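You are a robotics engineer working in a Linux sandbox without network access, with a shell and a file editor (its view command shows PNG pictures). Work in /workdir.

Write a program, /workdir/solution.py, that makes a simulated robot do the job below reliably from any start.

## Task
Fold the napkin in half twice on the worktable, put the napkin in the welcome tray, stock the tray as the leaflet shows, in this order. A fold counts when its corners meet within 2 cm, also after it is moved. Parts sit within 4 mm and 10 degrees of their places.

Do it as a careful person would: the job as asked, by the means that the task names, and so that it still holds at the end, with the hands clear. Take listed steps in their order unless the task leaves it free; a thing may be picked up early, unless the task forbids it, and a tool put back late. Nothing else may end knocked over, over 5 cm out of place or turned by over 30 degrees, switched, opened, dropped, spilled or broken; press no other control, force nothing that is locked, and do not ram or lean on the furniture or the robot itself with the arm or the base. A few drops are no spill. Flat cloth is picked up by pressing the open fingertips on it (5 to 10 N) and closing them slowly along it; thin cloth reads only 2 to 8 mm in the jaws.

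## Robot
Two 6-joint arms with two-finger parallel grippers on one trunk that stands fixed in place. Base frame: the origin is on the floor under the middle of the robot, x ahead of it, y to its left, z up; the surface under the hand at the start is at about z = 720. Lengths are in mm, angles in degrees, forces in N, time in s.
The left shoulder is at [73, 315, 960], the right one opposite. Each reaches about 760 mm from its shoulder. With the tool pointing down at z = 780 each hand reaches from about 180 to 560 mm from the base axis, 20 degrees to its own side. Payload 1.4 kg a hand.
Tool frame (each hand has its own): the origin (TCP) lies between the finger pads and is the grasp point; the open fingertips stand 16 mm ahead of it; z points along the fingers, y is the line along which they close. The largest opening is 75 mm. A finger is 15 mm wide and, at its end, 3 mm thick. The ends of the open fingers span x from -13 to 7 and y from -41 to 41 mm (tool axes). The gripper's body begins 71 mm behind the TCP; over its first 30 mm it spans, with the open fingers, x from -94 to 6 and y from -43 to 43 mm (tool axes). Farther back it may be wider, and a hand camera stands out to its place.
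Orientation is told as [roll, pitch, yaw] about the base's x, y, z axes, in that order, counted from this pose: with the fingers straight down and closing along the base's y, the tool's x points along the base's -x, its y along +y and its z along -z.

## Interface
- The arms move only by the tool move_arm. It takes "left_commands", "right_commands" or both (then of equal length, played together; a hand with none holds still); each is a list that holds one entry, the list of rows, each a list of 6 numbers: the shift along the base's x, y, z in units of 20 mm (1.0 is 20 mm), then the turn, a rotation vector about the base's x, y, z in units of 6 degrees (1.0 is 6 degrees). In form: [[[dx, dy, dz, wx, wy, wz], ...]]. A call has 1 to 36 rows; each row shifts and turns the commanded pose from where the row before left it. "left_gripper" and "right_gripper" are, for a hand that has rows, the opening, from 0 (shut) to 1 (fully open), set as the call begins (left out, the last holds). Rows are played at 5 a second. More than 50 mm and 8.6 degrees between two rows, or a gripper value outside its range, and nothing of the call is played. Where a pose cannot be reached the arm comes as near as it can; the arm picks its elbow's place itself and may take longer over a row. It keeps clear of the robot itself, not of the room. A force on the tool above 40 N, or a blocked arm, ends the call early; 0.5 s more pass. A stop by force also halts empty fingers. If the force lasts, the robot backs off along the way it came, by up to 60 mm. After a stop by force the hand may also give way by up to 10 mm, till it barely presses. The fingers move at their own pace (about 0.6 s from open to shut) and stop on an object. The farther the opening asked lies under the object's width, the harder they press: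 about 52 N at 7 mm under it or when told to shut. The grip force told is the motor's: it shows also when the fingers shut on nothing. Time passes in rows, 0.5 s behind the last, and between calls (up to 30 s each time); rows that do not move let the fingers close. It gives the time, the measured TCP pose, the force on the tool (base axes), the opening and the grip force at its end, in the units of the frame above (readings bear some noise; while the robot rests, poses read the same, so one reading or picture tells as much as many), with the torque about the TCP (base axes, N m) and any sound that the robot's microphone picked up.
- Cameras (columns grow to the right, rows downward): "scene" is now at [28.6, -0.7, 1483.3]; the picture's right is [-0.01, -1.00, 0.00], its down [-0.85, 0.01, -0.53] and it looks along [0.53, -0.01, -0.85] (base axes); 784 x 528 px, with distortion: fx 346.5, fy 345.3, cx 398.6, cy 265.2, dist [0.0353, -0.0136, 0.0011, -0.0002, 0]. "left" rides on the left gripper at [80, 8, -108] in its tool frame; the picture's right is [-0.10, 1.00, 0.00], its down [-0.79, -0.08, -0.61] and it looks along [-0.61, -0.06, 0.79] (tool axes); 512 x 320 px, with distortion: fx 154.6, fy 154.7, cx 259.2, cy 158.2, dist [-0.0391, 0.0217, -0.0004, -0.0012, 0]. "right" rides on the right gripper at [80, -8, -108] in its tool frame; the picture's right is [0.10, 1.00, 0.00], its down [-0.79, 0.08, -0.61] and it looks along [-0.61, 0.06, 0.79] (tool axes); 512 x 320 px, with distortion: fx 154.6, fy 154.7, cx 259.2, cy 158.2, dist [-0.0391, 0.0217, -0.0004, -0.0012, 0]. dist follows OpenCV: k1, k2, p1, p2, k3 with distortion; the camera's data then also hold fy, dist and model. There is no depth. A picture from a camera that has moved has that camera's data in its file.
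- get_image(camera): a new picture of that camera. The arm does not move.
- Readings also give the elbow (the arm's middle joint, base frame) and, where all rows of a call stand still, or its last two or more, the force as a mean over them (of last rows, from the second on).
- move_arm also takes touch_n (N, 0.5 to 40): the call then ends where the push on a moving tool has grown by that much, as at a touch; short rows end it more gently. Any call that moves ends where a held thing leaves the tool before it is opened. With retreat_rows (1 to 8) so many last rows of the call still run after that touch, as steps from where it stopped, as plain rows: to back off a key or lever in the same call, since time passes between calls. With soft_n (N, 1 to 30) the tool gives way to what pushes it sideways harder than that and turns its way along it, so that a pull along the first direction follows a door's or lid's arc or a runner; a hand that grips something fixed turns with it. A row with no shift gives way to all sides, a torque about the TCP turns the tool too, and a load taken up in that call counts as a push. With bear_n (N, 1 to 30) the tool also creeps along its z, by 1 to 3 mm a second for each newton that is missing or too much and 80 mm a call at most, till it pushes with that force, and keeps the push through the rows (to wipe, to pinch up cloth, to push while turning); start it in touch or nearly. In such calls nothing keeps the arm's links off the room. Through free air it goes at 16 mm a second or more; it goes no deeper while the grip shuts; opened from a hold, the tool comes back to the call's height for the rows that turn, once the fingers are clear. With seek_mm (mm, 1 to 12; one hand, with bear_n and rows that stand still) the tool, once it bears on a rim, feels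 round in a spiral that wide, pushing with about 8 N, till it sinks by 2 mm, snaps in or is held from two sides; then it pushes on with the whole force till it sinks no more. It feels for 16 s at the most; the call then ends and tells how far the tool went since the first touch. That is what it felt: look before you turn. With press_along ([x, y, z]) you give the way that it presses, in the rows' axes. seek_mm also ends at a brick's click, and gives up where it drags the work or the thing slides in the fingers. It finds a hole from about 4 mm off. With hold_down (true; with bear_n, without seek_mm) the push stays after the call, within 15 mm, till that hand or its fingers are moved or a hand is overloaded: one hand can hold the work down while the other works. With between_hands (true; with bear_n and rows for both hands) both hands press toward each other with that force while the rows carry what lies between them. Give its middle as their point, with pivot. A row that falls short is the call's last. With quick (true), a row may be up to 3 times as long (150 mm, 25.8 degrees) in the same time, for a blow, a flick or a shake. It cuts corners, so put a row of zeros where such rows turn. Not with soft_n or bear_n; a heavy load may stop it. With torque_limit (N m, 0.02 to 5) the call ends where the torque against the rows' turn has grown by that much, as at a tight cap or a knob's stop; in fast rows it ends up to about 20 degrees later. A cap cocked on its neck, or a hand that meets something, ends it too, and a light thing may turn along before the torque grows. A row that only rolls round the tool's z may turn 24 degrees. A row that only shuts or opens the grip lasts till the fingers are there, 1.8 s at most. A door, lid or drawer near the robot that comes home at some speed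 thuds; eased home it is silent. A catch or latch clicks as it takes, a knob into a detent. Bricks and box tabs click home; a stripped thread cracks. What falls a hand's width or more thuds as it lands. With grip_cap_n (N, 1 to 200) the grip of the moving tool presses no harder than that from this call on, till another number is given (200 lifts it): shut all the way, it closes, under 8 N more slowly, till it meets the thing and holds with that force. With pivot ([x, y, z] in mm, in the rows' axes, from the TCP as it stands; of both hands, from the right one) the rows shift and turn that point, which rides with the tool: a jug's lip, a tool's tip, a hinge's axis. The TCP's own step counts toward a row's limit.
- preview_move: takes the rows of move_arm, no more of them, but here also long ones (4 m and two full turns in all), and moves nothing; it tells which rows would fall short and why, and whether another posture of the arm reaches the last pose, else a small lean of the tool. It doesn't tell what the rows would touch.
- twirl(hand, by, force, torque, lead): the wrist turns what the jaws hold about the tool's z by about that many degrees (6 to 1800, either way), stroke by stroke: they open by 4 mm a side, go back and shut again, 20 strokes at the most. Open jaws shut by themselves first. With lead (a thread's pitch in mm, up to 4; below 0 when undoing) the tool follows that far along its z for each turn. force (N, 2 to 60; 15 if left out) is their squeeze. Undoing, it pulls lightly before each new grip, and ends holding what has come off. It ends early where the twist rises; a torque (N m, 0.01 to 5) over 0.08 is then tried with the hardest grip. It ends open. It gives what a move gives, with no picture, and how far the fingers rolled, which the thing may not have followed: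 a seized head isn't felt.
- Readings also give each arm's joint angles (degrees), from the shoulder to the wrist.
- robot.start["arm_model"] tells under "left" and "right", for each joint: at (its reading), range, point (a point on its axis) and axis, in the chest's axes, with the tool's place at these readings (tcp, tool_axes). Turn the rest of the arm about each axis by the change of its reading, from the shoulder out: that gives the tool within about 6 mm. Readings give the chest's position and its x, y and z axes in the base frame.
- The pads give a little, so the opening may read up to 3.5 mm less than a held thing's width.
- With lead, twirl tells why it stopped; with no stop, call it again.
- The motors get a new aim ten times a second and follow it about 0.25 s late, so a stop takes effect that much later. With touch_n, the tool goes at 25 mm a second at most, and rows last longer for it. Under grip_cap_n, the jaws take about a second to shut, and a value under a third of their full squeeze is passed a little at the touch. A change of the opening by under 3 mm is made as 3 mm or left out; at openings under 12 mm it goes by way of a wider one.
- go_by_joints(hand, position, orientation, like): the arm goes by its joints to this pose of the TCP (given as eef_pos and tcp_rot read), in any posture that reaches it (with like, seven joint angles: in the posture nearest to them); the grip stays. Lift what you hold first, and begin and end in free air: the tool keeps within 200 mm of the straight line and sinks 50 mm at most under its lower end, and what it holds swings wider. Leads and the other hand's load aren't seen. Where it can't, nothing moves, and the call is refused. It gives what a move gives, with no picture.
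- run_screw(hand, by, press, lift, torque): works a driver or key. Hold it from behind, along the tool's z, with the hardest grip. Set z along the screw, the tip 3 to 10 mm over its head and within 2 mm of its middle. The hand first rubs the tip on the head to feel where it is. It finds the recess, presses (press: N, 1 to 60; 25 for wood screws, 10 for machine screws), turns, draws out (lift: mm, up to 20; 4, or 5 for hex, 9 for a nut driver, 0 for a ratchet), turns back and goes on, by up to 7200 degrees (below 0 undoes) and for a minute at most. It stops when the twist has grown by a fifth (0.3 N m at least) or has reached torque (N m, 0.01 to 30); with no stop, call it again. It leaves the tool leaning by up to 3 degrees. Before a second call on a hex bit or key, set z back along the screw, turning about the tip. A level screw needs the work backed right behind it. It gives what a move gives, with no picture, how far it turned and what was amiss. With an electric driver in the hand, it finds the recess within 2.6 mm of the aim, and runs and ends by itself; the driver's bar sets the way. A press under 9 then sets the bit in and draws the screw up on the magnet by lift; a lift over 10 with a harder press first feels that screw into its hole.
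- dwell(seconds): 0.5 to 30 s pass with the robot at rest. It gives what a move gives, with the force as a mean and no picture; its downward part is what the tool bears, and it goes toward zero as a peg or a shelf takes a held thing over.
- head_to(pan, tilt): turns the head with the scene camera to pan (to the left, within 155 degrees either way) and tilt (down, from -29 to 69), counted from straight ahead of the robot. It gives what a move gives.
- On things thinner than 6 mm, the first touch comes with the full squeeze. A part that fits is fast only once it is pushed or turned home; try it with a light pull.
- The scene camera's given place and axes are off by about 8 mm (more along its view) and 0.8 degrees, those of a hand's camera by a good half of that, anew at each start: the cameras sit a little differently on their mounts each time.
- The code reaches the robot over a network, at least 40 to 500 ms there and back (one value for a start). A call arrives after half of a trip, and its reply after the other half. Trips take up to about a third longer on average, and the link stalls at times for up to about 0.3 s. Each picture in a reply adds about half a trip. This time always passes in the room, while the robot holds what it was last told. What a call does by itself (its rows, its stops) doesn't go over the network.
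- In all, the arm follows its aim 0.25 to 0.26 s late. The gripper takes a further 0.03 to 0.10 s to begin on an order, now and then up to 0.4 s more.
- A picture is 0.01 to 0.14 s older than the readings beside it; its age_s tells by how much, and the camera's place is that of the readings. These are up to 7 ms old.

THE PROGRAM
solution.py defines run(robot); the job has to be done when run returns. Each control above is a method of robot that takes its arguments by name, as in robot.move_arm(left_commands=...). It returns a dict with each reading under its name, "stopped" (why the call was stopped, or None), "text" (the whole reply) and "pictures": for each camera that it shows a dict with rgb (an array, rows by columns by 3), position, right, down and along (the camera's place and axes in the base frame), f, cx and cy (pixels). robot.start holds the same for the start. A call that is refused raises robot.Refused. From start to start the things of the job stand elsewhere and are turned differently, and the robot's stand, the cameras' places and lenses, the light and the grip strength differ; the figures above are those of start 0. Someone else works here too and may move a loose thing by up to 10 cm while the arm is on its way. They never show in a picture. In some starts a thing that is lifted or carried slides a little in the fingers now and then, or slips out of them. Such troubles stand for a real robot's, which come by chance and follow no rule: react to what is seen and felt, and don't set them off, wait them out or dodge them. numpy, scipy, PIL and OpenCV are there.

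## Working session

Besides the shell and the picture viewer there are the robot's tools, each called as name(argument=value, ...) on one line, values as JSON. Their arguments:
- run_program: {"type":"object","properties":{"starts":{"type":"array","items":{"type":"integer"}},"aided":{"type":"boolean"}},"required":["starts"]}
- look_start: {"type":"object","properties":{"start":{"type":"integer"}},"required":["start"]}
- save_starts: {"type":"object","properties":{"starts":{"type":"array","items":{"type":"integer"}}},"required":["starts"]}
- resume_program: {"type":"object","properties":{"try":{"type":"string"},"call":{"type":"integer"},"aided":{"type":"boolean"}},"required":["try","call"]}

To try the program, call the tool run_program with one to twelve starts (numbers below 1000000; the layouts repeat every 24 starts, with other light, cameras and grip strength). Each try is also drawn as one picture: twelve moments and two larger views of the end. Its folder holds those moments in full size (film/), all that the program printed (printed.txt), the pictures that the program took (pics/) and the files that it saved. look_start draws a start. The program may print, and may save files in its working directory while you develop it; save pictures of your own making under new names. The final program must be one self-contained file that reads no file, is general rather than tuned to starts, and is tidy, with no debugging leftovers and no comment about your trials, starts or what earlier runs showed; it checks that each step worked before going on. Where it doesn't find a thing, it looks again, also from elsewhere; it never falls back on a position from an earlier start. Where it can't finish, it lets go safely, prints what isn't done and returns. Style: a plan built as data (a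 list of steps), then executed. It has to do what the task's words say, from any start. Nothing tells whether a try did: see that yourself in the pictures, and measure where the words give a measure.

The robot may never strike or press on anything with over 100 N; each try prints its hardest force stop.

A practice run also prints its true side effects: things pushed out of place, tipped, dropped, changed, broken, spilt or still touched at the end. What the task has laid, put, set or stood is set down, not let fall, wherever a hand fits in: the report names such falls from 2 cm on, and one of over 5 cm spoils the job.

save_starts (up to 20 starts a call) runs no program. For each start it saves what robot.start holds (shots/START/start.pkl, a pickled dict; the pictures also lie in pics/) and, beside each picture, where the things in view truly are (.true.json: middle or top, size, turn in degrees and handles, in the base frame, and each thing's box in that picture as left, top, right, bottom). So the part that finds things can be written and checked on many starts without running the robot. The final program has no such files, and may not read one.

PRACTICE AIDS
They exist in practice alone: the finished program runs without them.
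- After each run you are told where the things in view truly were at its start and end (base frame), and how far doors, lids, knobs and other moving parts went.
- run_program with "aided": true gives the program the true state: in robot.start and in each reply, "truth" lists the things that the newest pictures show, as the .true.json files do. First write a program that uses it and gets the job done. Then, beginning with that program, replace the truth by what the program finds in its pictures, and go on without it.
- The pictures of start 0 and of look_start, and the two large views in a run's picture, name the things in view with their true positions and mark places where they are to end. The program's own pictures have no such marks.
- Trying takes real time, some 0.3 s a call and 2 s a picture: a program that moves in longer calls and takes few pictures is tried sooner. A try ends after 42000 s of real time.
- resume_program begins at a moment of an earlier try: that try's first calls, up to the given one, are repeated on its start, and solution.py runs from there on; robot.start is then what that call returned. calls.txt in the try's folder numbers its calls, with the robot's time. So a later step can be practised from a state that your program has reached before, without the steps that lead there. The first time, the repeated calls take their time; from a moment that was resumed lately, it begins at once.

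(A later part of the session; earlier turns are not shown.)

```bash
cd /workdir/dev; cat src/g_cloth.py src/b_table.py | cut -c1-220
```

```text
# ---------------------------------------------------------------- seeing the napkin

NAPKIN = 291.5
CHECK = 27.3


@dataclass
class Bend:
    """A convex bend of an outline: its point, the ways along the outline from it, and its angle."""
    point: np.ndarray
    ahead: np.ndarray
    behind: np.ndarray
    angle: float
    index: int

    @property
    def inward(self):
        return heading(bearing(self.ahead) + self.angle / 2)

    @property
    def hold(self):
        """Where to pinch it, and the hand's yaw."""
        inset = np.clip(19 / np.tan(np.radians(self.angle / 2)), 15, 38)
        return self.point + inset * self.inward, bearing(self.inward)


@dataclass
class Cloth:
    """The napkin's outline on the table, counter-clockwise, a point every two millimetres.

    `weave` holds, for each point, four times the direction of the checks beside it as a complex number.
    """
    outline: np.ndarray
    weave: np.ndarray
    mask: np.ndarray
    points: np.ndarray = None
    redness: np.ndarray = None

    def phase(self, point, across):
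        """How far a point lies beyond the middle of the nearest red stripe, counted along `across`."""
        d = self.points - point
        weights = np.exp(-(d @ across / 20) ** 2 / 2 - (d @ np.cross(Z, across) / 25) ** 2 / 2)
        return -np.angle((weights * self.redness) @ np.exp(2j * np.pi * (d @ across) / CHECK)) * CHECK / (2 * np.pi)

    def on_border(self, points, across):
        """The points moved along `across` onto the nearest border between a red and a white stripe."""
        phases = np.array([self.phase(point, across) for point in points])
        border = np.sign(np.sin(2 * np.pi * phases / CHECK).sum()) * CHECK / 4
        return [point + wrap(border - phase, CHECK) * across for point, phase in zip(points, phases)]

    @property
    def area(self):
        return cv2.contourArea(self.outline[:, :2].astype(np.float32))

    @property
    def middle(self):
        m = cv2.moments(self.outline[:, :2].astype(np.float32))
        return np.array([m['m10'] / m['m00'], m['m01'] / m['m00'], TABLE_Z])

    def corners(self):
        """The corners of the four straight sides that fit the outline best: near right, far right, far left, near left."""
        box = cv2.boxPoints(cv2.minAreaRect(self.outline[:, :2].astype(np.float32))).astype(float)
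        box = np.c_[box, np.full(4, TABLE_Z)]
        box = box[np.argsort([bearing(p - box.mean(0)) for p in box])]
        sides, tangents = [], np.roll(self.outline, -2, axis=0) - np.roll(self.outline, 2, axis=0)
        for a, b in zip(box, np.roll(box, -1, axis=0)):
            u = unit(b - a)
            n = np.cross(Z, u)
            s, d = (self.outline - a) @ u, (self.outline - a) @ n
            near = (np.abs(s / norm(b - a) - 0.5) < 0.42) & (d < 0.4 * np.abs((box - a) @ n).max()) & (tangents @ u > 6.5)
            slope, offset = np.polyfit(s[near], d[near], 1) if near.sum() > 5 else (0, 0)
            sides.append((a + offset * n, u + slope * n))
        return np.array([p + u * np.linalg.lstsq(np.c_[u, -v], q - p, rcond=None)[0][0]
                         for (p, u), (q, v) in zip(sides[-1:] + sides[:-1], sides)])

    def sides(self):
        """The lengths of the right, far, left and near side."""
        corners = self.corners()
        return np.linalg.norm(np.roll(corners, -1, axis=0) - corners, axis=1)

    def bluntness(self):
        """How far the outline stays from each corner."""
        return np.linalg.norm(self.corners()[:, None] - self.outline, axis=-1).min(1)

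    def bends(self):
        n = 14
        ahead, behind = (np.roll(self.outline, k, axis=0) - self.outline for k in (-n, n))
        angles = np.degrees(np.arctan2(np.cross(ahead, behind)[:, 2], (ahead * behind).sum(1))) % 360
        bends = []
        for i in np.flatnonzero((angles == ndimage.minimum_filter1d(angles, 2 * n + 1, mode='wrap')) & (angles < 165)):
            sides = [self.outline.take(i + way * np.arange(4, 24), axis=0, mode='wrap') for way in (1, -1)]
            u, v = (unit(side[10:].mean(0) - side[:10].mean(0)) for side in sides)
            along = np.linalg.lstsq(np.c_[u, -v], sides[1].mean(0) - sides[0].mean(0), rcond=None)[0][0]
            tip = sides[0].mean(0) + along * u - self.outline[i]
            bends.append(Bend(self.outline[i] + unit(tip) * min(norm(tip), 6), u, v, (bearing(v) - bearing(u)) % 360, i))
        return [bend for bend in bends if bend.angle < 165]

    def alignment(self, indices, way):
        """How well the checks beside these points of the outline follow a direction, from -1 to 1."""
        return (self.weave.take(indices, mode='wrap') * np.exp(-4j * np.radians(bearing(way)))).real.mean()

    def squareness(self, bend):
        """How much a bend looks like one of the napkin's own corners, from 0 to 1."""
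        steps = np.arange(4, 24)
        aligned = min(self.alignment(bend.index + steps, bend.ahead), self.alignment(bend.index - steps, bend.behind))
        return np.clip(aligned / 0.6, 0, 1) * np.clip((35 - abs(bend.angle - 88)) / 20, 0, 1)

    def hems(self):
        """Stretches of the outline between two bends as (merit, start, end). Long, straight ones along the checks are best."""
        found = []
        for a, b in itertools.permutations(self.bends(), 2):
            chord = b.point - a.point
            part = np.arange(a.index, a.index + (b.index - a.index) % len(self.outline)) % len(self.outline)
            if 110 < norm(chord) < 1.25 * NAPKIN and 2 * len(part) < 1.5 * norm(chord):
                off = np.abs((self.outline[part] - a.point) @ np.cross(Z, unit(chord)))
                merit = norm(chord) * (0.3 + 0.7 * self.alignment(part, chord)) - 2.5 * off.mean()
                merit += sum(50 * self.squareness(bend) - 0.4 * max(bend.angle - 100, 0) for bend in (a, b))
                found.append((merit - 3 * max(norm(chord) - NAPKIN - 14, 0), a, b))
        return sorted(found, key=lambda hem: -hem[0])

    def far_sides(self):
        """For a heap: pairs of bends, far enough apart for two hands, as (merit, right, left). The farthest are best."""
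        return [(2 * (a.point[0] + b.point[0]), a, b) for a, b in itertools.permutations(self.bends(), 2)
                if b.point[1] - a.point[1] > 105]


def find_cloth(view, table, ignored, height=TABLE_Z + 3):
    """The largest patch of red and white checks on the table, outside the `ignored` cells; None if there is none."""
    points = table.points + (height - TABLE_Z) * Z
    uv = view.project(points)
    L = logs(sample(view.rgb.astype(np.float32), uv))
    red, yellow = blur(L[..., 0] - L[..., 1], 0.5), blur(L[..., 1] - L[..., 2], 0.6)
    wood = table.known & view.shows(uv)
    paler = np.median(yellow[wood]) - yellow
    pale = (paler > 0.165) & (L.max(-1) > 3.7) & view.shows(uv) & ~ignored
    checks = shrink(pale & (red > np.median(red[wood]) + 0.3), 1)
    count, labels, stats, _ = cv2.connectedComponentsWithStats(shrink(grow(pale & grow(checks, 15), 1), 2).astype(np.uint8))
    if count < 2 or stats[1:, 4].max() * CELL ** 2 < 6000:
        return None
    core = ndimage.binary_fill_holes(grow(labels == 1 + stats[1:, 4].argmax(), 2) & pale)
    around = grow(core, 12) & ~grow(core, 6) & wood
    white = shrink(core, 1) & (red < local_mean(red, shrink(core, 1), 6))
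    level = local_mean(yellow, around, 8)
    share = (level - yellow) / np.maximum(level - local_mean(yellow, white, 6), 0.1)
    mask = ndimage.binary_fill_holes(shrink(core, 2) | grow(core, 5) & (share > 0.5) & ~ignored)
    mask = grow(shrink(mask, 1), 1)
    fine = cv2.resize(blur(mask, 0.8), None, fx=2, fy=2) > 0.5
    contour = max(cv2.findContours(fine.astype(np.uint8), cv2.RETR_EXTERNAL, cv2.CHAIN_APPROX_NONE)[0], key=len)[:, 0]
    line = table.low + (contour[:, ::-1] - 0.5) * CELL / 2
    line = ndimage.gaussian_filter1d(line, 1.5, axis=0, mode='wrap')
    if cv2.contourArea(line.astype(np.float32), True) < 0:
        line = line[::-1]
    marks = np.r_[0, np.cumsum(np.linalg.norm(np.diff(line, axis=0), axis=1))]
    line = resampled(line, marks, np.arange(0, marks[-1], 2))
    cells = tuple(np.clip((line - table.low) / CELL, 0, np.array(mask.shape) - 1).astype(int).T)
    inner = shrink(mask, 1)
    pattern = (red - local_mean(red, inner, 5)) * inner
    ways, power = np.arange(0, 180, 15), []
    for way in ways:
        phase = points @ heading(way) * 2 * np.pi / CHECK
        power.append(blur(blur(pattern * np.cos(phase), 6) ** 2 + blur(pattern * np.sin(phase), 6) ** 2, 4)[cells])
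    weave = np.exp(4j * np.radians(ways)) @ power / (np.sum(power, axis=0) + 1e-9)
    weave /= np.abs(weave) + 0.15
    return Cloth(np.c_[line, np.full(len(line), TABLE_Z)], weave, mask, table.points[inner], pattern[inner])
# ---------------------------------------------------------------- the table as a map

TABLE_Z = 720.0
TABLE_SIZE = np.array([800.0, 1230.0])
TABLE_THICK = 25.0
# Where the near, right, left and far edge show, counted from the table's middle.
TABLE_EDGES = (-403.0, -624.5, 620.0, 409.5)
CELL = 2.0


def find_edge(view, middle, out, half, search):
    """Pixels on the straight edge near `middle` at which wood ends towards `out`."""
    along = np.cross(out, Z)
    s, t = np.arange(-search, search + 1.0), np.linspace(-half, half, 90)
    columns = np.arange(len(t))
    uv = view.project(middle + s[:, None, None] * out + t[None, :, None] * along)
    light = blur(logs(view.rgb)[..., :2].mean(-1), 0.6)
    drop = -np.gradient(blur(sample(light, uv), 0.8), axis=0) * view.shows(uv)
    yellow = blur(sample(view.rgb[..., 1].astype(np.float32) - view.rgb[..., 2], uv), 2)
    merit = np.clip(drop, 0, 0.06) * np.clip(np.roll(yellow, 12, axis=0) / 45, 0, 1) ** 2
    lines = np.concatenate([np.clip(np.arange(len(s))[:, None] + np.round(slope * t).astype(int), 0, len(s) - 1)
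                            for slope in np.linspace(-0.06, 0.06, 49)])
    rows = np.clip(lines[merit[lines, columns].sum(1).argmax()] + np.arange(-4, 5)[:, None], 0, len(s) - 1)
    w = np.maximum(drop[rows, columns], 0) ** 3
    good = w.max(0) > 0.012 ** 3
    if good.sum() < 5:
        raise Trouble('an edge of the table is not seen')
    at = (w * s[rows]).sum(0)[good] / w.sum(0)[good]
    return view.project(middle + at[:, None] * out + t[good, None] * along)


def level_on_table(view):
    """The head's view, corrected so that the table has its true shape, and the table's middle."""
    deep, wide = TABLE_SIZE
    under = TABLE_Z - TABLE_THICK
    near = find_edge(view, np.array([280, 0, under]), -X, 480, 120)
    x = np.median(view.on_plane(near, under)[:, 0])
    right = find_edge(view, np.array([x + deep / 2, -wide / 2 - 20, TABLE_Z]), -Y, deep / 2 - 20, 220)
    y = np.median(view.on_plane(right, TABLE_Z)[:, 1])
    left = find_edge(view, np.array([x + deep / 2, y + wide, TABLE_Z]), Y, deep / 2 - 20, 50)
    far = find_edge(view, np.array([x + deep, y + 220, TABLE_Z]), X, 180, 50)
    edges = list(zip((near, right, left, far), (under, TABLE_Z, TABLE_Z, TABLE_Z), (0, 1, 1, 0), TABLE_EDGES, (1.0, 1.0, 1.0, 3.0)))

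    def gaps(a):
        v = view.moved(a[:3], np.radians(a[3:6]))
        spin = turn(np.radians(a[8]) * Z)
        return [(((v.on_plane(uv, z) - flat(a[6:8])) @ spin)[:, k] - at) / spread for uv, z, k, at, spread in edges]

    a = np.r_[np.zeros(6), x + deep / 2, y + wide / 2, 0]
    for loss in ('soft_l1', 'cauchy'):
        a = least_squares(lambda a: np.concatenate(gaps(a) + [a[:3] / 8, a[3:6] / 0.7, a[8:] / 0.3]),
                          a, loss=loss, f_scale=1.5).x
    if min((np.abs(g) < 1.5).sum() for g in gaps(a)[:3]) < 45 or abs(a[2]) > 45 or norm(a[3:6]) > 3.5:
        raise Trouble("the table's edges do not fit together")
    return view.moved(a[:3], np.radians(a[3:6])), a[6:8]


def bare_wood(rgb, seen):
    """Where a picture from above shows wood, knots included."""
    L = logs(rgb)
    red, yellow, light = blur(L[..., 0] - L[..., 1], 0.8), blur(L[..., 1] - L[..., 2], 0.8), L[..., 1]
    warm = seen & (yellow > 0.2) & (red > -0.05) & (light > 4.0)
    if warm.sum() < 50:
        return warm
    red0, yellow0 = np.median(red[warm]), np.median(yellow[warm])
    wood = seen & (np.abs(red - red0) < 0.16) & (np.abs(yellow - yellow0) < 0.2) & (light > 3.8)
    _, labels, stats, _ = cv2.connectedComponentsWithStats((~wood).astype(np.uint8))
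    for i in np.flatnonzero(stats[:, 4] < 330):
        left, top, w, h = stats[i, :4]
        box = np.s_[top:top + h, left:left + w]
        spot = labels[box] == i
        r = red[box][spot]
        if i and r.mean() > red0 and r.max() < red0 + 0.6 and yellow[box][spot].min() > 0.1 and seen[box][spot].all():
            wood[box] |= spot
    return shrink(wood, 2)


def grain(light, mask, fine, coarse):
    """The wood's pattern, free of shadows and exposure."""
    m = mask.astype(np.float32)

    def mean(a, sigma):
        return blur(a * m, sigma) / (blur(m, sigma) + 1e-4)

    band = (mean(light, fine) - mean(light, coarse)) * m
    return band / np.sqrt(mean(band * band, 3 * coarse) + 0.012 ** 2)


def brightness(rgb):
    return logs(rgb)[..., 1:].mean(-1)


class TableMap:
    """The table top from straight above."""

    def __init__(self, middle):
        self.low, self.high = middle - TABLE_SIZE / 2, middle + TABLE_SIZE / 2
        x, y = np.meshgrid(*[np.arange(a, b - 1e-6, CELL) for a, b in zip(self.low, self.high)], indexing='ij')
        self.points = np.stack([x, y, np.full(x.shape, TABLE_Z)], -1)
        self.light = np.zeros(x.shape, np.float32)
        self.known = np.zeros(x.shape, bool)

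    def add(self, view, covered):
        """Takes in the bare wood of a head picture where the map has none yet."""
        uv = view.project(self.points)
        rgb = sample(view.rgb.astype(np.float32), uv)
        bare = bare_wood(rgb, view.shows(uv)) & ~covered
        bare[:3] = bare[-3:] = bare[:, :3] = bare[:, -3:] = False
        light, both = brightness(rgb), bare & self.known
        light += blur((self.light - light) * both, 12) / (blur(both, 12) + 1e-4)
        self.light = np.where(self.known, self.light, light)
        self.known |= bare

    def locate(self, view, covered, search):
        """A hand's view moved to where it fits the map, how well it fits and the spread of its pose."""
        reach = min(2.3 * (view.p[2] - TABLE_Z), 420)
        (i, j), n = ((view.p[:2] - self.low) / CELL).astype(int), int(reach / CELL)
        box = np.s_[max(i - n, 0):max(i + n, 0), max(j - n, 0):max(j + n, 0)]
        P, light = self.points[box], self.light[box]
        if min(light.shape) < 20:
            return view, 0.0, None
        usable = self.known[box] & ~covered[box] & (np.linalg.norm(P[..., :2] - view.p[:2], axis=-1) < reach)
        rgb = view.rgb.astype(np.float32)
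        coloured = shrink(np.ptp(cv2.blur(rgb, (3, 3)), axis=-1) > 22, 2).astype(np.float32)

        def from_above(v, image, k=1):
            uv = v.project(P[::k, ::k])
            return sample(image, uv), v.shows(uv) & ((P[::k, ::k] - v.p) @ v.R[:, 2] > 20) & (sample(coloured, uv) > 0.9)

        if search:
            pad, soft, tries = 8, blur(brightness(rgb), 0.8), []
            target = np.pad(grain(cv2.blur(light, (2, 2))[::2, ::2], usable[::2, ::2], 0.8, 4), pad)
            back = -134 * view.R[:, 2]
            for spin in np.radians(list(itertools.product(np.arange(-6, 7, 2), repeat=3))):
                v = view.moved(turn(spin) @ back - back, spin)
                pattern = np.clip(grain(*from_above(v, soft, 2), 0.8, 4), -2, 2)
                _, top, _, at = cv2.minMaxLoc(cv2.matchTemplate(target, pattern, cv2.TM_CCORR))
                tries.append((top, v.moved((flat(at[::-1]) - flat([pad, pad])) * 2 * CELL)))
            view = max(tries, key=lambda t: t[0])[1]
        for fine, coarse, rounds in ((2.5, 10, 5), (1.2, 5, 8)):
            image, seen = from_above(view, rgb)
            wood = bare_wood(image, seen) & usable
            use = shrink(wood, 1)
            if use.sum() < 400:
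                return view, 0.0, None
            a = grain(light, wood, fine, coarse)
            for _ in range(rounds):
                b = grain(brightness(from_above(view, rgb)[0]), wood, fine, coarse)
                gx, gy = (g[use] for g in np.gradient((a + b) / 2, CELL))
                d = (P - view.p)[use]
                n = np.c_[gx, gy, -(gx * d[:, 0] + gy * d[:, 1]) / d[:, 2]]
                J, e = np.c_[n, np.cross(d, n)], (b - a)[use]
                w = 1 / (1 + (blur((b - a) ** 2, 4)[use] / 0.4) ** 2) / (1 + e * e)
                H = (J * w[:, None]).T @ J + np.diag([0.3, 0.3, 0.3, 3e3, 3e3, 3e3])
                step = np.linalg.solve(H, J.T @ (w * e))
                view = view.moved(step[:3], step[3:])
                if norm(step[:3]) < 0.1:
                    break
        fit = (a * b)[use].mean() / np.sqrt((a * a)[use].mean() * (b * b)[use].mean())
        return view, float(fit), 20 * np.linalg.inv(H)
```

```bash
cd /workdir/dev; cat hl.py; cat p_parts1.py; cat hs.py; cat p_lab7.py; cat src/d_room.py
```

```text
"""logging for the real flow: truth is used for the logs alone"""
from hs import *
import hs
KN={'schnapps flask':FLASK,'cranberry jam jar':CRANBERRY,'apricot jam jar':APRICOT,'little honey jar':HONEY,'pewter cup':CUP,'souvenir cow bell':BELL,'wooden heart':HEART}
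OFF=np.zeros(3)
def tpart(kind,near):
    T=[t for t in STATE['truth'] or [] if KN.get(t['name']) is kind and 'centre' in t]
    return min(T,key=lambda t:norm(t['centre']+OFF-near)) if T else None
def perr(p):
    t=tpart(p.kind,p.middle)
    if not t: return '?'
    return f"{p.middle-t['centre']-OFF} tilt {np.degrees(np.arccos(clamp(p.pose[1][2,2]))):.0f}/{t['tilt']}"
def toff(kind,pocket,near):
    t=tpart(kind,near); y=truth('welcome tray')
    if not(t and y): return '?'
    T=Tray(np.array(y['centre'],float),y['yaw']); s=Tray.seat(T.rack,pocket)[0]
    return f"{np.array(t['centre'])-s-kind.height/2*Z} tilt {t['tilt']}"+(f" yaw {wrap(t['yaw']-y['yaw'],180):.0f}" if kind.slab else '')
def part_hooks(w,other=None):
    def hook(tag,*a):
        if tag=='sight':
            p,s,v=a; log('SIGHT',p.kind.name,'err',perr(s),'moved',s.middle-p.middle,f'score {s.score:.0f} fit {s.fit:.2f}'); STATE['pics'][-1].update(parts=[s],what='sight')
        elif tag=='atpick':
            arm,pick,mv=a; STATE['mv']=mv; log('PICK',arm.name,mv.hold.kind.name,'ypl',ypl(pick.pose[1]),'w',mv.hold.width,'pad',mv.hold.pad[2],'open',pick.opening,f'cost {mv.cost:.1f}','err',arm.pose[0]-pick.pose[0],'goal',mv.goal.pocket,mv.goal.pose[0])
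        elif tag=='inhand':
            h,foot,fit,v,pose,hand=a; p=replace(h,foot=foot).part_at(pose)
            log('  inhand',f'fit {fit:.2f}','shift',foot[0]-h.foot[0],'turn',np.degrees(turn_of(foot[1]@h.foot[1].T)),'err',perr(p))
            if STATE['pics'][-1]['view'] is not v: keep(v,'glance',pose=pose)
            STATE['pics'][-1].update(parts=[p],what='inhand',hold=h,hand=hand,tool=pose)
        elif tag=='level': log('  level',a[0])
        elif tag=='rack':
            r,fit,v,b=a; log('  rack',f'fit {fit:.2f}',r[0]-w.tray.rack[0],np.degrees(turn_of(r[1]@w.tray.axes.T))); STATE['pics'][-1].update(rack=r,behind=b,seated=dict(w.seated))
        elif tag=='off': mv=STATE['mv']; log('  OFF',a[0],'true',toff(mv.hold.kind,mv.goal.pocket,a[1].pose[0]),'F',a[1].force)
        elif tag in('down','seek') and len(a)>1: log('  '+tag.upper(),a[0].pose[0]-a[1][0],'F',a[0].force,a[2]['text'][-200:].replace('\n',' ') if tag=='seek' else '')
        elif tag=='set': log('  SET',a[0].hold.part_at(a[0].pose).pose[0]-a[1][0],'F',a[0].force)
        elif tag=='seated':
            arm,kind,rack,pocket=a; keep(w.glance(arm),'glance',pose=arm.pose,what='seated',rack=rack,kind=kind,pocket=pocket,hand=arm.own_pixels(),seated=dict(w.seated)); log('SEATED',kind.name,toff(kind,pocket,arm.pose[0])); dump()
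        elif tag=='trouble': log('TROUBLE',a[0],[l.split('in ')[-1] for l in traceback.format_exc().split('\n') if 'File' in l][-4:]); dump()
        elif other: other(tag,*a)
    sol.HOOK=hook
_obs=Worker.observe
def obs(s):
    t0=time.process_time(); _obs(s); T=[t for t in STATE['truth'] or [] if t['name']=='worktable']
    if T: OFF[:2]=(s.table.low+s.table.high)/2-T[0]['top'][:2]
    y=truth('welcome tray'); STATE['pics'][-1].update(parts=list(map(replace,s.loose)),cloth=s.cloth,tray=s.tray)
    bad=[f'{p.kind.name[:5]} {p.score:.0f} {perr(p)}' for p in s.loose if p.score<SURE or not tpart(p.kind,p.middle) or norm(p.middle-tpart(p.kind,p.middle)['centre']-OFF)>8] if y else [f'{p.kind.name[:5]} {p.score:.0f} {p.middle}' for p in s.loose if p.score<SURE]
    log(f'OBSERVE cpu {time.process_time()-t0:.1f}',*([ 'tray',(s.tray.centre-y['centre']-OFF)[:2],round(wrap(s.tray.yaw-y['yaw']),1),y['centre'][:2],y['yaw']] if y else []),*bad)
Worker.observe=obs
hs.nap=lambda *a:None
def store(w,name):
    r=w.body.robot; w.body.robot=w.body.last=None; pickle.dump((w.__dict__,OFF),open(name+'.pkl','wb')); w.body.robot=r; log('SAVED',name,'after call',STATE['n'])
def restored(cls,robot,path):
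    w=cls.__new__(cls); w.__dict__,OFF[:]=pickle.load(open(path,'rb')); w.body.robot=robot; return w
Kind.__reduce__=lambda k:(kind_named,(k.name,))
def kind_named(n): return [k for k in KN.values() if k.name==n][0]
import sys; sys.path.insert(0,'/workdir/dev')
from hl import *
class Job(NapkinWork,PartWork): pass
STEPS=[(FLASK,0),(CRANBERRY,1),(APRICOT,2),(HONEY,3),(HEART,6),(BELL,5),(CUP,4),(CUP,7)]
def heap_away(w):
    c=w.see_cloth(); A=w.right
    Q=w.choose_pinches({A:Pinch(c.middle,0,70,press=6)},80); w.pinch(Q,60)
    R=A.pose[1]; bed=w.tray.bed
    w.carry([{A:(at_height(nib_of(A.pose),900),R)},{A:(at_height(bed,900),R)},{A:(at_height(bed,750),R)}],pace=30,loaded=True); w.let_go([A],70)
@guarded
def run(robot):
    w=Job(robot); part_hooks(w); w.survey([k for k,_ in STEPS])
    try: heap_away(w)
    except Trouble as e: log('heap',e)
    for k,p in STEPS:
        if time.time()-STATE['t0']>LIMIT: break
        store(w,f'before{p}')
        try: w.stock(k,p)
        except Trouble as e: log('FAIL',k.name,e)
    w.observe()
LIMIT=2200
"""dev harness: logging wrappers round the built module"""
import sys,pickle,time,os,traceback
sys.path.insert(0,'/workdir/dev')
import sol
from sol import *
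np.set_printoptions(precision=1,suppress=True,linewidth=200)
_F=None; STATE=dict(n=0,t=0,truth=None,t0=time.time(),pics=[])
def log(*a):
    global _F
    if _F is None: _F=open('log.txt','w')
    _F.write(f"[{STATE['n']} {STATE['t']:.0f}s {time.time()-STATE['t0']:.0f}r] "+' '.join(str(x) for x in a)+'\n');_F.flush()
_call=Body.call
def call(self,control,**k):
    r=_call(self,control,**k); STATE['n']+=1; self.last=r if 'left_eef_pos' in r else getattr(self,'last',None); STATE['t']=r.get('time_s',STATE['t'])
    if r.get('truth') is not None: STATE['truth']=r['truth']
    if control!='preview_move':
      for l in r['text'].split('\n'):
        if any(w in l for w in('reach','sound','touch','left the','slip','heard')): log('   !',l[:160])
    if r['stopped']: log('   stopped',r['stopped'])
    return r
Body.call=call
def truth(name):
    T=[t for t in STATE['truth'] or [] if t['name']==name and 'centre' in t]
    return T[0] if T else None
def ypl(R):
    a=Rotation.from_matrix(R@DOWN.T).as_euler('xyz',degrees=True); return np.array([a[2],-a[1],a[0]])
def keep(view,tag,**k):
    STATE['pics'].append(dict(n=STATE['n'],view=view,tag=tag,truth=STATE['truth'],**k))
_look=Body.look
def look(self,arm,*a,**k):
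    v=_look(self,arm,*a,**k); fit,w,g,sp=self.last_fit
    log(f'  look {arm.name} fit {fit:.2f} innov',w.p-g.p,np.degrees(turn_of(w.R@g.R.T)),'resid',w.p-v.p,'at',arm.pose[0],ypl(arm.pose[1]),'mount',arm.mount,f'{arm.tip_match:.2f}')
    keep(v,arm.name,pose=arm.pose,read=arm.read,opening=arm.opening,fit=fit,raw=w)
    return v
Body.look=look
def dump(): pickle.dump(STATE['pics'],open('pics.pkl','wb'))
def guarded(f):
    def run(robot):
        if 'arm_model' not in robot.start:
            pass
        try: f(robot)
        except Exception: log(traceback.format_exc()); print('EXC',traceback.format_exc()[-300:])
        finally: dump()
    return run

def setup(robot):
    """aided dev start: park, level, map in the true frame"""
    b=Body(robot)
    b.play({a:a.along_joints(a.joints(park(a))) for a in b.arms}); b.call('head_to',pan=0,tilt=58)
    head,mid=level_on_table(b.picture('scene'))
    off=flat(mid-[t for t in STATE['truth'] if t['name']=='worktable'][0]['top'][:2]); log('map off',off)
    head=head.moved(-off); M=TableMap(mid-off[:2])
    t=truth('welcome tray'); d=(M.points-t['centre'])@turn(np.radians(t['yaw'])*Z)
    cov=(abs(d[...,0])<140)&(abs(d[...,1])<200); M.add(head,cov)
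    return b,head,M,cov
def park(a): return np.array([150,a.side*555,1000.]),tool(a.side*70,10)
def startno(): return int(os.getcwd().split('start')[-1])

def tsolids():
    if STATE.get('sid') is not STATE['all']: STATE['sid']=STATE['all']; STATE['sol']=_tsolids()
    return STATE['sol']
def _tsolids():
    out=[]
    for t in STATE['all']:
        if 'centre' in t and 'size' in t and t['name']!='napkin':
            R=turn(np.radians(t['yaw'])*Z); h=np.array(t['size'])/2; c=np.array(t['centre'])
            if t.get('tilt',0)>45: h=np.array([h[2],h[2],h[0]]) if 'flask' not in t['name'] else np.array([45,45,20])
            if t['name']=='welcome tray': out+=Tray(c,t['yaw']).solids(); continue
            if 'leaflet' in t['name']: out.append(Solid(c+[50,0,0],R,h-[0,50,0])); continue
            out.append(Solid(c,R,h))
    return out
def aided(cls,robot):
    class W(cls):
        def things(s): return tsolids()
    globals()['W']=W; W.__qualname__='W'; W.__module__='hs'
    w=W(robot); w.park(); w.body.call('head_to',pan=0,tilt=58)
    head,mid=level_on_table(w.body.picture('scene')); STATE['all']=STATE['truth']
    off=flat(mid-[t for t in STATE['truth'] if t['name']=='worktable'][0]['top'][:2]); log('map off',off)
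    w.head=head.moved(-off); w.table=M=TableMap(mid-off[:2])
    t=truth('welcome tray'); d=(M.points-t['centre'])@turn(np.radians(t['yaw'])*Z)
    w.covered=(abs(d[...,0])<122)&(abs(d[...,1])<186); M.add(w.head,w.covered)
    w.N=N=np.array(truth('napkin')['centre'])
    for d,z,yaw in [((-90,135),900,25),((-40,135),890,-10),((-100,125),800,-20)]:
        w.travel({a:w.leaned(a,at_height(N+[d[0],a.side*d[1],0],z),tool(-a.side*yaw)) for a in w.arms})
        for a in w.arms: w.look(a)
    return w
def save(w,name):
    r=w.body.robot; w.body.robot=w.body.last=None; pickle.dump((w.__dict__,STATE['all']),open(name+'.pkl','wb')); w.body.robot=r; log('SAVED',name,'after call',STATE['n'])
def resumed(cls,robot,path):
    class W(cls):
        def things(s): return tsolids()
    w=W.__new__(W); w.__dict__,STATE['all']=pickle.load(open(path,'rb')); w.body.robot=robot; return w
def nap(tag=''):
    t=truth('napkin')
    if t: log('NAP',tag,t['top_z'],t['lies_open'],np.array(t['own_corners']).astype(int).tolist())
    return t
if hasattr(sol,'Worker'):
    _ov=Worker.overview
    def ov(s):
        v=_ov(s); keep(v,'scene'); nap(); return v
    Worker.overview=ov
    _gr=Body.grip
    def gr(s,o,*a,**k):
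        r=_gr(s,o,*a,**k); log('  grip',*[f'{x.name} {x.opening} {x.squeeze}N nib {nib_of(x.pose)} {ypl(x.pose[1])} F {x.force}' for x in o]); return r
    Body.grip=gr
def variant():
    L=open('/workdir/dev/variants.txt').read().strip().split('\n'); open('/workdir/dev/variants.txt','w').write('\n'.join(L[1:])); log('VARIANT',L[0]); return eval(L[0])
def OC(): return np.array(truth('napkin')['own_corners'],float)
def gaps():
    oc=OC(); return [round(norm(oc[i]-oc[j])) for i,j in ((0,1),(2,3),(1,2),(3,0),(0,2),(1,3))]
def hooks(w):
    def hook(tag,pinches=None):
        if tag=='plan':
            STATE['pics'][-1]['poses']=[p.pose for p in pinches.values()]; log('PLAN',[(p.point.round(),round(p.yaw),p.lean) for p in pinches.values()]); return
        log('  ',tag,*[f'{a.name[0]} open {a.opening} nib {nib_of(a.pose)}' for a in w.arms])
        if tag in('hang','over','down'): w.overview(); STATE['pics'][-1]['tag']=tag
        if tag in ('hang',):
            for a in w.arms:
                if a.opening<74 or nib_of(a.pose)[2]<740: keep(w.body.picture(a.name),'h'+tag)
    sol.HOOK=hook
def see(w,tag):
    c=w.see_cloth(); STATE['pics'][-1]['cloth']=c; log('SEE',tag,'area',round(c.area/NAPKIN**2,2),'sides',c.sides().round(),'true',truth('napkin')['lies_open'],gaps(),OC()[:,2]-720); return c
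def ccw():
    oc=OC(); oc[:,2]=720; return oc[np.argsort([bearing(p-oc.mean(0)) for p in oc])]

def ttray():
    t=[t for t in STATE['all'] if t['name']=='welcome tray' and 'centre' in t][0]; return Tray(np.array(t['centre']),t['yaw'])
def old_resumed(cls,robot,path,start):
    w=resumed(cls,robot,path); s=pickle.load(open(f'/workdir/shots/{start}/start.pkl','rb'))
    for a in w.arms:
        a.chain=Chain(s['arm_model'][a.name],np.array(s['chest position'])); a.weights=None
    w.body.call('dwell',seconds=.5); return w
import sys; sys.path.insert(0,'/workdir/dev')
from hs import *
from p_lab4 import look_at,closeups,from_tray
import random
def hk(w):
    def hook(tag,a=None):
        if tag=='plan':
            STATE['P']=a; STATE['pics'][-1].update(poses=[p.pose for p in a.values()],P=dict(P),pinches=list(a.values())); log('PLAN',w.stage,0,0,[(p.point.round(),round(p.yaw),p.lean,p.opening) for p in a.values()]); return
        if tag=='note': log('NOTE',a); return
        if tag=='ends': STATE['pics'][-1]['ends']=a; return
        if tag in('pressed','shut','lifted') and w.stage: log('  ',tag,*[f'{x.name[0]} open {x.opening} sq {x.squeeze} off {nib_of(x.pose)-p.point} F {x.force}' for x,p in STATE['P'].items()])
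        if tag=='hang' and w.stage in(1,2): w.overview(); STATE['pics'][-1].update(tag='hang',stage=w.stage); log(tag.upper(),w.stage,gaps(),OC()[:,2]-720)
    sol.HOOK=hook
def late(): return time.time()-STATE['t0']>LIMIT
def ready(w,c):
    a,b,cc,d=w.in_order(c)
    return c.area>.9*NAPKIN**2 and abs(norm(a-d)-NAPKIN)<12 and min(norm(b-a),norm(cc-d))>NAPKIN-24 and abs(unit(b-a+cc-d)[0])>.85 and c.bluntness().max()<20
def attempt(w,f,*a):
    try: f(*a); return True
    except Trouble as e: log('TROUBLE',e,[x.opening for x in w.arms],[l.split('in ')[-1] for l in traceback.format_exc().split('\n') if 'File' in l][-4:])
def pat(w,c,F):
    oc=OC(); top=oc[oc[:,2].argmax()]; p=at_height(top+8*unit(flat(c.middle-top)),720)
    for A in sorted(w.arms,key=lambda a:-a.side*p[1]):
        Q=w.choose_pinches({A:Pinch(p,bearing(p-A.chain.base),8)},80)
        if Q: break
    else: raise Trouble('no pat')
    Q[A].point[2]=735
    poses=w.approach(Q); pose=shifted(poses[A],-12*Z)
    w.body.move({A:[pose]},pace=6,rest=3,push={A:-F*Z},pressing=True); w.body.call('dwell',seconds=3); log('PAT',F,nib_of(A.pose)-p,A.force)
    w.body.move({A:[shifted(pose,50*Z)]},pace=12)
def cycle(w,rng):
    log('CYCLE'); best=0; stale=0; skip=False; w.stage=0
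    while not late():
        c=look_at(w,'spread'); dump()
        if len(w.grips)==2 and ready(w,c) and not skip:
            save(w,f'flat{STATE["n"]}'); w.stage=1; ok=attempt(w,w.fold_once,c); w.stage=0
            if ok: break
            skip=True; continue
        skip=False; stale=0 if c.area>best+2500 or c.area>.7*NAPKIN**2 else stale+1; best=max(best,c.area); one=stale==3
        if one: best=0
        attempt(w,w.spread_once,c,one)
        if STATE['n']>900: return True
    else: return True
    c=look_at(w,'fold1'); g=sorted(gaps())
    if g[1]>22:
        if late(): return True
        attempt(w,lambda:w.lay(first(w.unfold_strip(c),'no unfold'))); return
    if not attempt(w,w.swivel,c): return
    c=look_at(w,'swivel'); save(w,f'half{STATE["n"]}'); w.stage=2
    if not attempt(w,w.fold_again,c): return
    c=look_at(w,'fold2'); save(w,f'quarter{STATE["n"]}'); closeups(w,'packet'); w.park()
    if max(gaps())<34 and OC()[:,2].max()>720+13:
        G=w.grips; attempt(w,pat,w,c,rng.choice([10,20])); w.grips=G; c=look_at(w,'pat')
    if max(gaps())<24:
        w.stage=3; attempt(w,w.put_in_tray,c,ttray()); w.park(); w.overview(); STATE['pics'][-1].update(stage=3,what='tray')
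        log('SEE tray',gaps(),((OC()-ttray().bed)@ttray().axes).round().tolist()); w.stage=0; closeups(w,'intray')
        if time.time()-STATE['t0']<LIMIT-900: attempt(w,from_tray,w)
        else: return True
    elif time.time()-STATE['t0']<LIMIT-700:
        w.stage=0; m=OC().mean(0); attempt(w,lambda:w.lay(first(w.unfold_by(at_height(m+42*unit(flat(c.middle-m)),723)),'no unfold')))
    else: return True
LIMIT=2300
@guarded
def run(robot):
    w=aided(NapkinWork,robot); hk(w); n=startno(); rng=random.Random(n)
    P.update([dict(opf=72),dict(opf=60)][n//24%2])
    while not late() and not cycle(w,rng): dump()
# ---------------------------------------------------------------- solids and clearances


@dataclass
class Solid:
    """A box, or a cylinder along its own z."""
    centre: np.ndarray
    axes: np.ndarray
    half: np.ndarray
    round: bool = False

    def distance(self, points):
        c = np.abs((points - self.centre) @ self.axes)
        d = np.stack([np.hypot(c[..., 0], c[..., 1]), c[..., 2]], -1) - self.half[1:] if self.round else c - self.half
        return np.linalg.norm(np.maximum(d, 0), axis=-1) + np.minimum(d.max(-1), 0)

    def corners(self):
        return self.centre + (np.array(list(itertools.product((-1, 1), repeat=3))) * self.half) @ self.axes.T


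def block(low, high):
    return Solid((np.array(low) + high) / 2, np.eye(3), (np.array(high) - low) / 2)


def furniture(table):
    """The robot's platform and the cabinets beside the table."""
    (near, right), (_, left) = table.low, table.high
    return [block([-300, -430, 600], [186, 430, 872]),
            block([near + 280, left, 600], [1500, 1500, 865]), block([near + 280, -1500, 600], [1500, right, 865])]


def clearance(spheres, solids):
    middles, radii = spheres
    return min([(solid.distance(middles) - radii).min() for solid in solids], default=1e3)


def gap_between(a, b):
    return (np.linalg.norm(a[0][:, None] - b[0][None], axis=-1) - a[1][:, None] - b[1][None]).min()


def hidden(eye, table, solids):
    """The cells of the map that solids hide from a point above."""
    mask = np.zeros(table.known.shape, np.uint8)
    for solid in solids:
        d = np.minimum(solid.corners() - eye, [np.inf, np.inf, -20])
        cells = ((eye + d * (TABLE_Z - eye[2]) / d[:, 2:])[:, :2] - table.low) / CELL
        cv2.fillConvexPoly(mask, cv2.convexHull(np.round(cells[:, ::-1]).astype(np.int32)), 1)
    return mask > 0
```

```bash
cd /workdir/dev; cat src/f_things.py | cut -c1-200; cat p_lab4.py | head -40 | cut -c1-260
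```

```text
# ---------------------------------------------------------------- the things on the table

TRAY_HALF = np.array([114.0, 178.0])
RIM = 8.0
RIM_Z = 748.0
BED_Z = 726.0
BED_LONG = 214.0
RACK_Z = 737.5
RACK_START = RIM + BED_LONG - TRAY_HALF[1]
# The rack's pockets, row by row from its outer edge: x, y and radius in the tray's axes.
POCKETS = [(-82.5, 145.3, 21.4), (-27.5, 145.3, 21.4), (27.5, 145.3, 21.4), (82.5, 145.3, 21.4),
           (-82.1, 77.2, 16.4), (-27.0, 77.2, 17.4), (29.0, 77.2, 12.4), (82.1, 77.2, 16.4)]
BOARD_HALF = np.array([85.0, 150.0])
BOARD_Z = 729.0
EDGE_WIDTH = 6.0
# A part's score in a head picture from which on it is surely there.
SURE = 500.0
LEAFLET_SIZE = (420.0, 297.0)
LEAFLET_UP = np.array([0.0, 0.5, 0.866])


@dataclass
class Flat:
    """A thing that stands flat on the table, with its middle and its turn."""
    centre: np.ndarray
    yaw: float
    fit: float = 1.0

    @property
    def axes(self):
        return turn(np.radians(self.yaw) * Z)

    @property
    def pose(self):
        return flat(self.centre), self.axes

    def at(self, x, y, z):
        return at_height(self.centre + self.axes @ [x, y, 0], z)

    def box(self, left, right, low, high, top):
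        return Solid(self.at((left + right) / 2, (low + high) / 2, (TABLE_Z + top) / 2), self.axes,
                     np.array([right - left, high - low, top - TABLE_Z]) / 2)

    def fitted(self, view, hidden_by):
        edges = self.edges((view.p - self.pose[0]) @ self.axes)
        pose, fit = fit_edges(view, edges, self.pose, np.array([5, 5, 0.1, 0.01, 0.01, 2]), reaches=(3, 2, 1.5, 1.5), hidden_by=hidden_by)
        return type(self)(pose[0], bearing(pose[1][:, 0]), fit)

    @classmethod
    def find(cls, votes, table, known, hidden_by):
        """The thing in a head picture. Where it is `known` and no other place fits clearly better, it stays."""
        def posed(places, yaw):
            R = turn(np.radians(yaw) * Z)
            return places * [1, 1, 0] - R @ flat(cls.KEY), R

        still = known and known.fitted(votes.view, hidden_by)
        if known and still.fit > 0.8 * known.fit:
            return replace(still, fit=known.fit)
        middle = votes.peaks([cls.COLOUR], table.points + (cls.KEY[2] - TABLE_Z) * Z, 0.8 * cls.REACH, 1)[0]
        poses = [votes.search(cls, posed, middle, cls.REACH, 12, yaws)[1] for yaws in cls.YAWS]
        best = max((cls(p, bearing(R[:, 0])).fitted(votes.view, hidden_by) for p, R in poses), key=lambda thing: thing.fit)
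        if known:
            return best if best.fit > max(still.fit + 0.15, 0.45) else known
        if best.fit < 0.45:
            raise Trouble(f'the {cls.__name__.lower()} is not seen')
        return best


class Tray(Flat):
    """The welcome tray. In its own axes x runs along the rack's rows and y points to the rack."""
    COLOUR, KEY, REACH = 'rack', np.array([0, (RACK_START + TRAY_HALF[1]) / 2, RACK_Z]), 60
    YAWS = range(0, 180, 10), range(180, 360, 10)
    RACK = rectangle(-TRAY_HALF[0], TRAY_HALF[0], RACK_START, TRAY_HALF[1])

    @classmethod
    @functools.cache
    def whole_skin(cls, step):
        skin = patch(cls.RACK, RACK_Z * Z, X, Y, 'rack', step / 2)
        for x, y, r in POCKETS:
            skin.normals[np.hypot(*(skin.points[:, :2] - [x, y]).T) < r - 3] *= 0
            skin.colours[np.hypot(*(skin.points[:, :2] - [x, y]).T) < r - 3] = 'wood'
        return skin

    @classmethod
    def skin(cls, eye, step):
        return cls.whole_skin(step)

    @classmethod
    def edges(cls, eye, step=3.0):
        """The rack's outline and the rims of its pockets as seen from a point: where a wall shows, its foot instead."""
        lines = strokes(np.array(cls.RACK) @ [X, Y] + RACK_Z * Z, 2 * step)
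        lines = np.concatenate([lines, np.cross(lines[:, 1], Z)[:, None]], axis=1)
        ways = np.vstack([circle(r, step) for _, _, r in POCKETS])
        middles = np.array([(x, y, RACK_Z, r) for x, y, r in POCKETS for _ in circle(r, step)])
        rims = np.stack([middles[:, :3] + middles[:, 3:] * ways, np.cross(Z, ways), -ways], axis=1)
        edges = np.vstack([lines, rims])
        return edges[((eye - edges[:, 0]) * edges[:, 2]).sum(1) < 0.1 * np.linalg.norm(eye - edges[:, 0], axis=1), :2]

    @property
    def bed(self):
        return self.at(0, RACK_START - BED_LONG / 2, BED_Z)

    @property
    def rack(self):
        """The pose of the middle of the rack's top."""
        return self.at(*self.KEY), self.axes

    @property
    def hull(self):
        return self.box(*np.outer(TRAY_HALF, (-1, 1)).ravel(), RIM_Z)

    def rack_seen(self, view, guess, hidden_by, shifts=(0,)):
        """The rack's pose near a guess as a hand's picture shows it, and how well it fits."""
        edges = self.edges((view.p - guess[0]) @ guess[1] + self.KEY) - [self.KEY, 0 * Z]
        return max((fit_edges(view, edges, shifted(guess, flat(shift)), np.array([5, 5, 3, 1, 1, 3]), reaches=(5, 4, 3, 2, 1.5, 1.5), hidden_by=hidden_by)
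                    for shift in itertools.product(shifts, repeat=2)), key=lambda fit: fit[1])

    @classmethod
    def seat(cls, rack, pocket):
        """The pose of a part that sits in a pocket."""
        return rack[0] + rack[1] @ (at_height(POCKETS[pocket], BED_Z) - cls.KEY), rack[1]

    def floor(self, points):
        x, y, _ = np.moveaxis((points - self.centre) @ self.axes, -1, 0)
        return np.where((np.abs(x) < TRAY_HALF[0]) & (np.abs(y) < TRAY_HALF[1]), np.where(y > RACK_START, RACK_Z, BED_Z + 7), TABLE_Z)

    def solids(self):
        w, h = TRAY_HALF
        return [self.box(-w, RIM - w, -h, RACK_START, RIM_Z), self.box(w - RIM, w, -h, RACK_START, RIM_Z),
                self.box(-w, w, -h, RIM - h, RIM_Z), self.box(-w, w, RACK_START, h, RACK_Z)]


class Board(Flat):
    """The pantry board on which the parts wait."""
    COLOUR, KEY, REACH = 'felt', BOARD_Z * Z, 84
    YAWS = [range(-180, 0, 10)]
    FELT = rectangle(*np.outer(BOARD_HALF - 6, (-1, 1)).ravel())

    @classmethod
    @functools.cache
    def whole_skin(cls, step):
        return patch(cls.FELT, BOARD_Z * Z, X, Y, 'felt', step)

    @classmethod
    def skin(cls, eye, step):
        return cls.whole_skin(step)

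    @classmethod
    def edges(cls, eye):
        return strokes(np.array(cls.FELT) @ [X, Y] + BOARD_Z * Z, 6)

    def floor(self, points):
        """The height on which things stand at these points."""
        return np.where((np.abs(((points - self.centre) @ self.axes)[..., :2]) < BOARD_HALF + 8).all(-1), BOARD_Z, TABLE_Z)

    def solids(self):
        return [self.box(*np.outer(BOARD_HALF, (-1, 1)).ravel(), BOARD_Z)]


class Leaflet(Flat):
    """The leaflet, which leans back from its lower edge."""
    COLOUR, KEY, REACH = 'paper', (TABLE_Z + 4) * Z + LEAFLET_SIZE[1] / 2 * LEAFLET_UP, 156
    YAWS = [range(-130, -49, 8)]
    SHEET = rectangle(*np.outer(LEAFLET_SIZE, (-0.5, 0.5)).ravel())

    @classmethod
    @functools.cache
    def whole_skin(cls, step):
        w, h = np.array(LEAFLET_SIZE) / 2
        strips = [(-w, w, -h, 40 - h, 'paper'), (-w, 40 - w, 40 - h, h, 'paper'), (w - 40, w, 40 - h, h, 'paper'), (-w, w, -h - 40, -h, 'not paper'),
                  (-w - 40, -w, -h, h, 'not paper'), (w, w + 40, -h, h, 'not paper')]
        return joined(patch(rectangle(*box), cls.KEY, X, LEAFLET_UP, colour, step) for *box, colour in strips)

    @classmethod
    def skin(cls, eye, step):
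        return cls.whole_skin(step)

    @classmethod
    def edges(cls, eye):
        return strokes(np.array(cls.SHEET) @ [X, LEAFLET_UP] + cls.KEY, 10)

    def solids(self):
        back = np.cross(LEAFLET_UP, X)
        return [Solid(self.at(*(self.KEY + 20 * back)), self.axes @ np.array([X, LEAFLET_UP, -back]).T, np.r_[LEAFLET_SIZE, 40] / 2)]


@dataclass(eq=False)
class Part:
    """A part with the pose of its foot."""
    kind: Kind
    pose: tuple
    fit: float = 1.0
    score: float = 0.0

    @property
    def middle(self):
        return self.pose[0] + self.pose[1][:, 2] * self.kind.height / 2

    @property
    def lying(self):
        return bool(self.pose[1][2, 2] < 0.7)

    def solids(self):
        (p, R), (top, _, _), radius = self.pose, self.kind.profile[-1], self.kind.widest
        solids = [Solid(p + R[:, 2] * top / 2, R, np.array([radius, radius, top / 2]), True)]
        if self.kind.slab:
            half = np.array([np.max(self.kind.slab[0], axis=0)[0], self.kind.slab[1] / 2, (self.kind.height - top) / 2])
            solids.append(Solid(p + R[:, 2] * (top + half[2]), R, half))
        return solids

    def seen_from(self, view):
        return (view.p - self.pose[0]) @ self.pose[1]

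    def pixels(self, view):
        points = self.pose[0] + self.kind.whole_skin(3.0).points @ self.pose[1].T
        return cv2.fillConvexPoly(np.zeros(view.rgb.shape[:2], np.uint8), cv2.convexHull(np.round(view.project(points)).astype(np.int32)), 1) > 0

    def fitted(self, view, spread, **options):
        pose, fit = fit_edges(view, self.kind.edges(self.seen_from(view)), self.pose, spread, **options)
        return replace(self, pose=pose, fit=fit)

    def scored(self, votes):
        eye, placed = self.seen_from(votes.view), (self.pose[0][None], self.pose[1])
        score = votes.scores(self.kind.skin(eye, 3.0), *placed) + 3.0 * EDGE_WIDTH * votes.outlines(self.kind.edges(eye, 3.0), *placed)
        return replace(self, score=score[0] * self.fit)


def resting(kind, lying, floor):
    """For a search: the poses of a part that stands or lies with its middle over given places."""
    def posed(places, yaw):
        R = turn(np.radians(yaw) * Z) @ turn(np.radians(lying * kind.rest[1]) * X)
        return places * [1, 1, 0] - flat(R[:, 2]) * kind.height / 2 + (floor(places) + lying * kind.rest[0])[:, None] * Z, R
    return posed


def sightings(votes, kind, middle, floor, reach, step):
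    """A part near a point, once standing and once lying."""
    view, found = votes.view, []
    for lying, yaws in ((False, range(0, 180, 30) if kind.slab else [0]), (True, range(0, 360, 20))):
        start = flat(view.on_plane(view.project(middle), floor(middle) + (kind.rest[0] if lying else kind.height / 2)))
        part = Part(kind, votes.search(kind, resting(kind, lying, floor), start, reach, step, yaws, EDGE_WIDTH)[1])
        found.append(part.fitted(view, np.array([2, 2, 0.1, 0.1, 0.1, 3]), reaches=(1.5, 1.5)).scored(votes))
    return found


def close_sighting(votes, expected, floor, hand):
    """A part near where it is expected in a hand's picture, in which the pixels `hand` are hidden."""
    view, kind, found = votes.view, expected.kind, []
    for part in sightings(votes, kind, expected.middle, floor, 20, 4) + [expected]:
        middle, (_, R) = part.middle, part.pose
        tries = [part.pose]
        if part.lying:
            spins = [turn(np.radians(a) * Z) for a in (-20, 20, 160, 180, 200)]
            tries += [resting(kind, True, floor)(middle[None], bearing((spin @ R)[:, 0])) for spin in spins]
        for p, R in tries:
            guess = Part(kind, (p.ravel(), R))
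            for spread in ([4, 4, 0.5, 1, 1, 10], [2, 2, 2, 4, 4, 4]):
                guess = guess.fitted(view, np.array(spread), reaches=(4, 3, 2, 1.5), hidden_by=hand)
                found.append(guess.scored(votes))
    return max(found, key=lambda part: part.score * part.fit ** 2 * (1 - 0.5 * part.pose[1][2, 2] * math.hypot(*part.pose[1][2, :2])))


def silhouette(view, solids):
    """The pixels that solids cover."""
    mask = np.zeros(view.rgb.shape[:2], np.uint8)
    for solid in solids:
        cv2.fillConvexPoly(mask, cv2.convexHull(np.round(view.project(solid.corners())).astype(np.int32)), 1)
    return mask > 0


def find_parts(votes, table, floor, kinds, known):
    """The best sighting for each of the kinds in a head picture, so that no two claim the same spot.

    A kind is searched for unless its `known` parts still show where they were.
    """
    points = table.points[:300, 20:-10] + [-20, 0, 26]
    choices = [replace(part, score=part.fitted(votes.view, np.array([2, 2, 0.1, 0.1, 0.1, 3]), reaches=(1.5, 1.5)).scored(votes).score)
               for part in known]
    for kind in dict.fromkeys(kinds):
        if sum(part.kind is kind and part.score > SURE for part in choices) < kinds.count(kind):
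            for peak in votes.peaks(kind.colours, points, 6 + kind.height / 6, 3 + 3 * kinds.count(kind)):
                choices += sightings(votes, kind, peak, floor, 6 * (2 + kind.height // 40), 6)
    found, wanted = [], list(kinds)
    while wanted:
        choices = [part for part in choices if part.kind in wanted]
        if not choices:
            break
        best = max(choices, key=lambda part: part.score)
        found.append(best)
        wanted.remove(best.kind)
        votes = votes.without(best.pixels(votes.view))
        choices = [part.scored(votes) if norm(part.middle - best.middle) < 130 else part for part in choices]
    return found
import sys; sys.path.insert(0,'/workdir/dev')
from hs import *
import random
def hk(w):
    def hook(tag,a=None):
        if tag=='plan':
            STATE['pics'][-1].update(poses=[p.pose for p in a.values()],P=dict(P),pinches=list(a.values())); log('PLAN',[(p.point.round(),round(p.yaw),p.lean,p.opening) for p in a.values()]); STATE['P']=a; return
        if tag=='note': log('NOTE',a); return
        if tag=='ends': STATE['pics'][-1]['ends']=a; return
        if tag in('pressed','lifted'): log('  ',tag,*[f'{x.name[0]} open {x.opening} sq {x.squeeze} off {nib_of(x.pose)-p.point} F {x.force}' for x,p in STATE['P'].items()]); return
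        if w.stage and tag in('hang',): w.overview(); STATE['pics'][-1].update(tag='hang',stage=w.stage); log('HANG',w.stage,gaps(),OC()[:,2]-720)
    sol.HOOK=hook
def look_at(w,tag):
    c=see(w,tag); STATE['pics'][-1].update(stage=w.stage,what=tag,grips=list(w.grips)); return c
def closeups(w,tag):
    m=OC().mean(0); A=w.left if tag=='packet' and m[1]>-60 else w.right; out=bearing(m-A.chain.base)
    for d in (-55,55):
        try:
            w.travel({A:w.leaned(A,at_height(m+15*heading(out+d),775),tool(out+d),6.0,room=8.0)},{A:75}); w.look(A); STATE['pics'][-1]['about']=tag
        except Trouble as e: log('closeup',e)
def from_tray(w):
    A=w.right; oc=OC(); c=oc[oc[:,2].argmax()]; T=ttray(); p=at_height(c+36*unit(flat(T.bed-c)),729)
    for k in range(5):
        Q=w.choose_pinches({A:Pinch(p,bearing(p-A.chain.base),34,press=5)},80)
        if Q: break
        p=p+12*unit(flat(T.bed-p))
    way=heading(100); place=w.free_places()[0]; end=place+120*way; start=end-250*way
    w.lay(first([Q and w.plan_lay(Q,[start+380*Z,start+330*Z,(start+end)/2+160*Z,end+5*Z],Y)],'no way from tray'))
def late(): return time.time()-STATE['t0']>LIMIT
def ready(w,c):
    a,b,cc,d=w.in_order(c)
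    return c.area>.86*NAPKIN**2 and abs(norm(a-d)-NAPKIN)<12 and min(norm(b-a),norm(cc-d))>NAPKIN-34 and abs(unit(b-a+cc-d)[0])>.85 and c.bluntness().max()<20
def cycle(w,rng):
    P.update(side1=rng.choice([1,1,-1]))
    log('CYCLE',P); w.stage=0; best=0; stale=0
    for i in range(10):
        c=look_at(w,'spread')
        if len(w.grips)==2 and ready(w,c): break
        if late(): return
        stale=0 if c.area>best+2500 or c.area>.7*NAPKIN**2 else stale+1; best=max(best,c.area); one=stale==3
```

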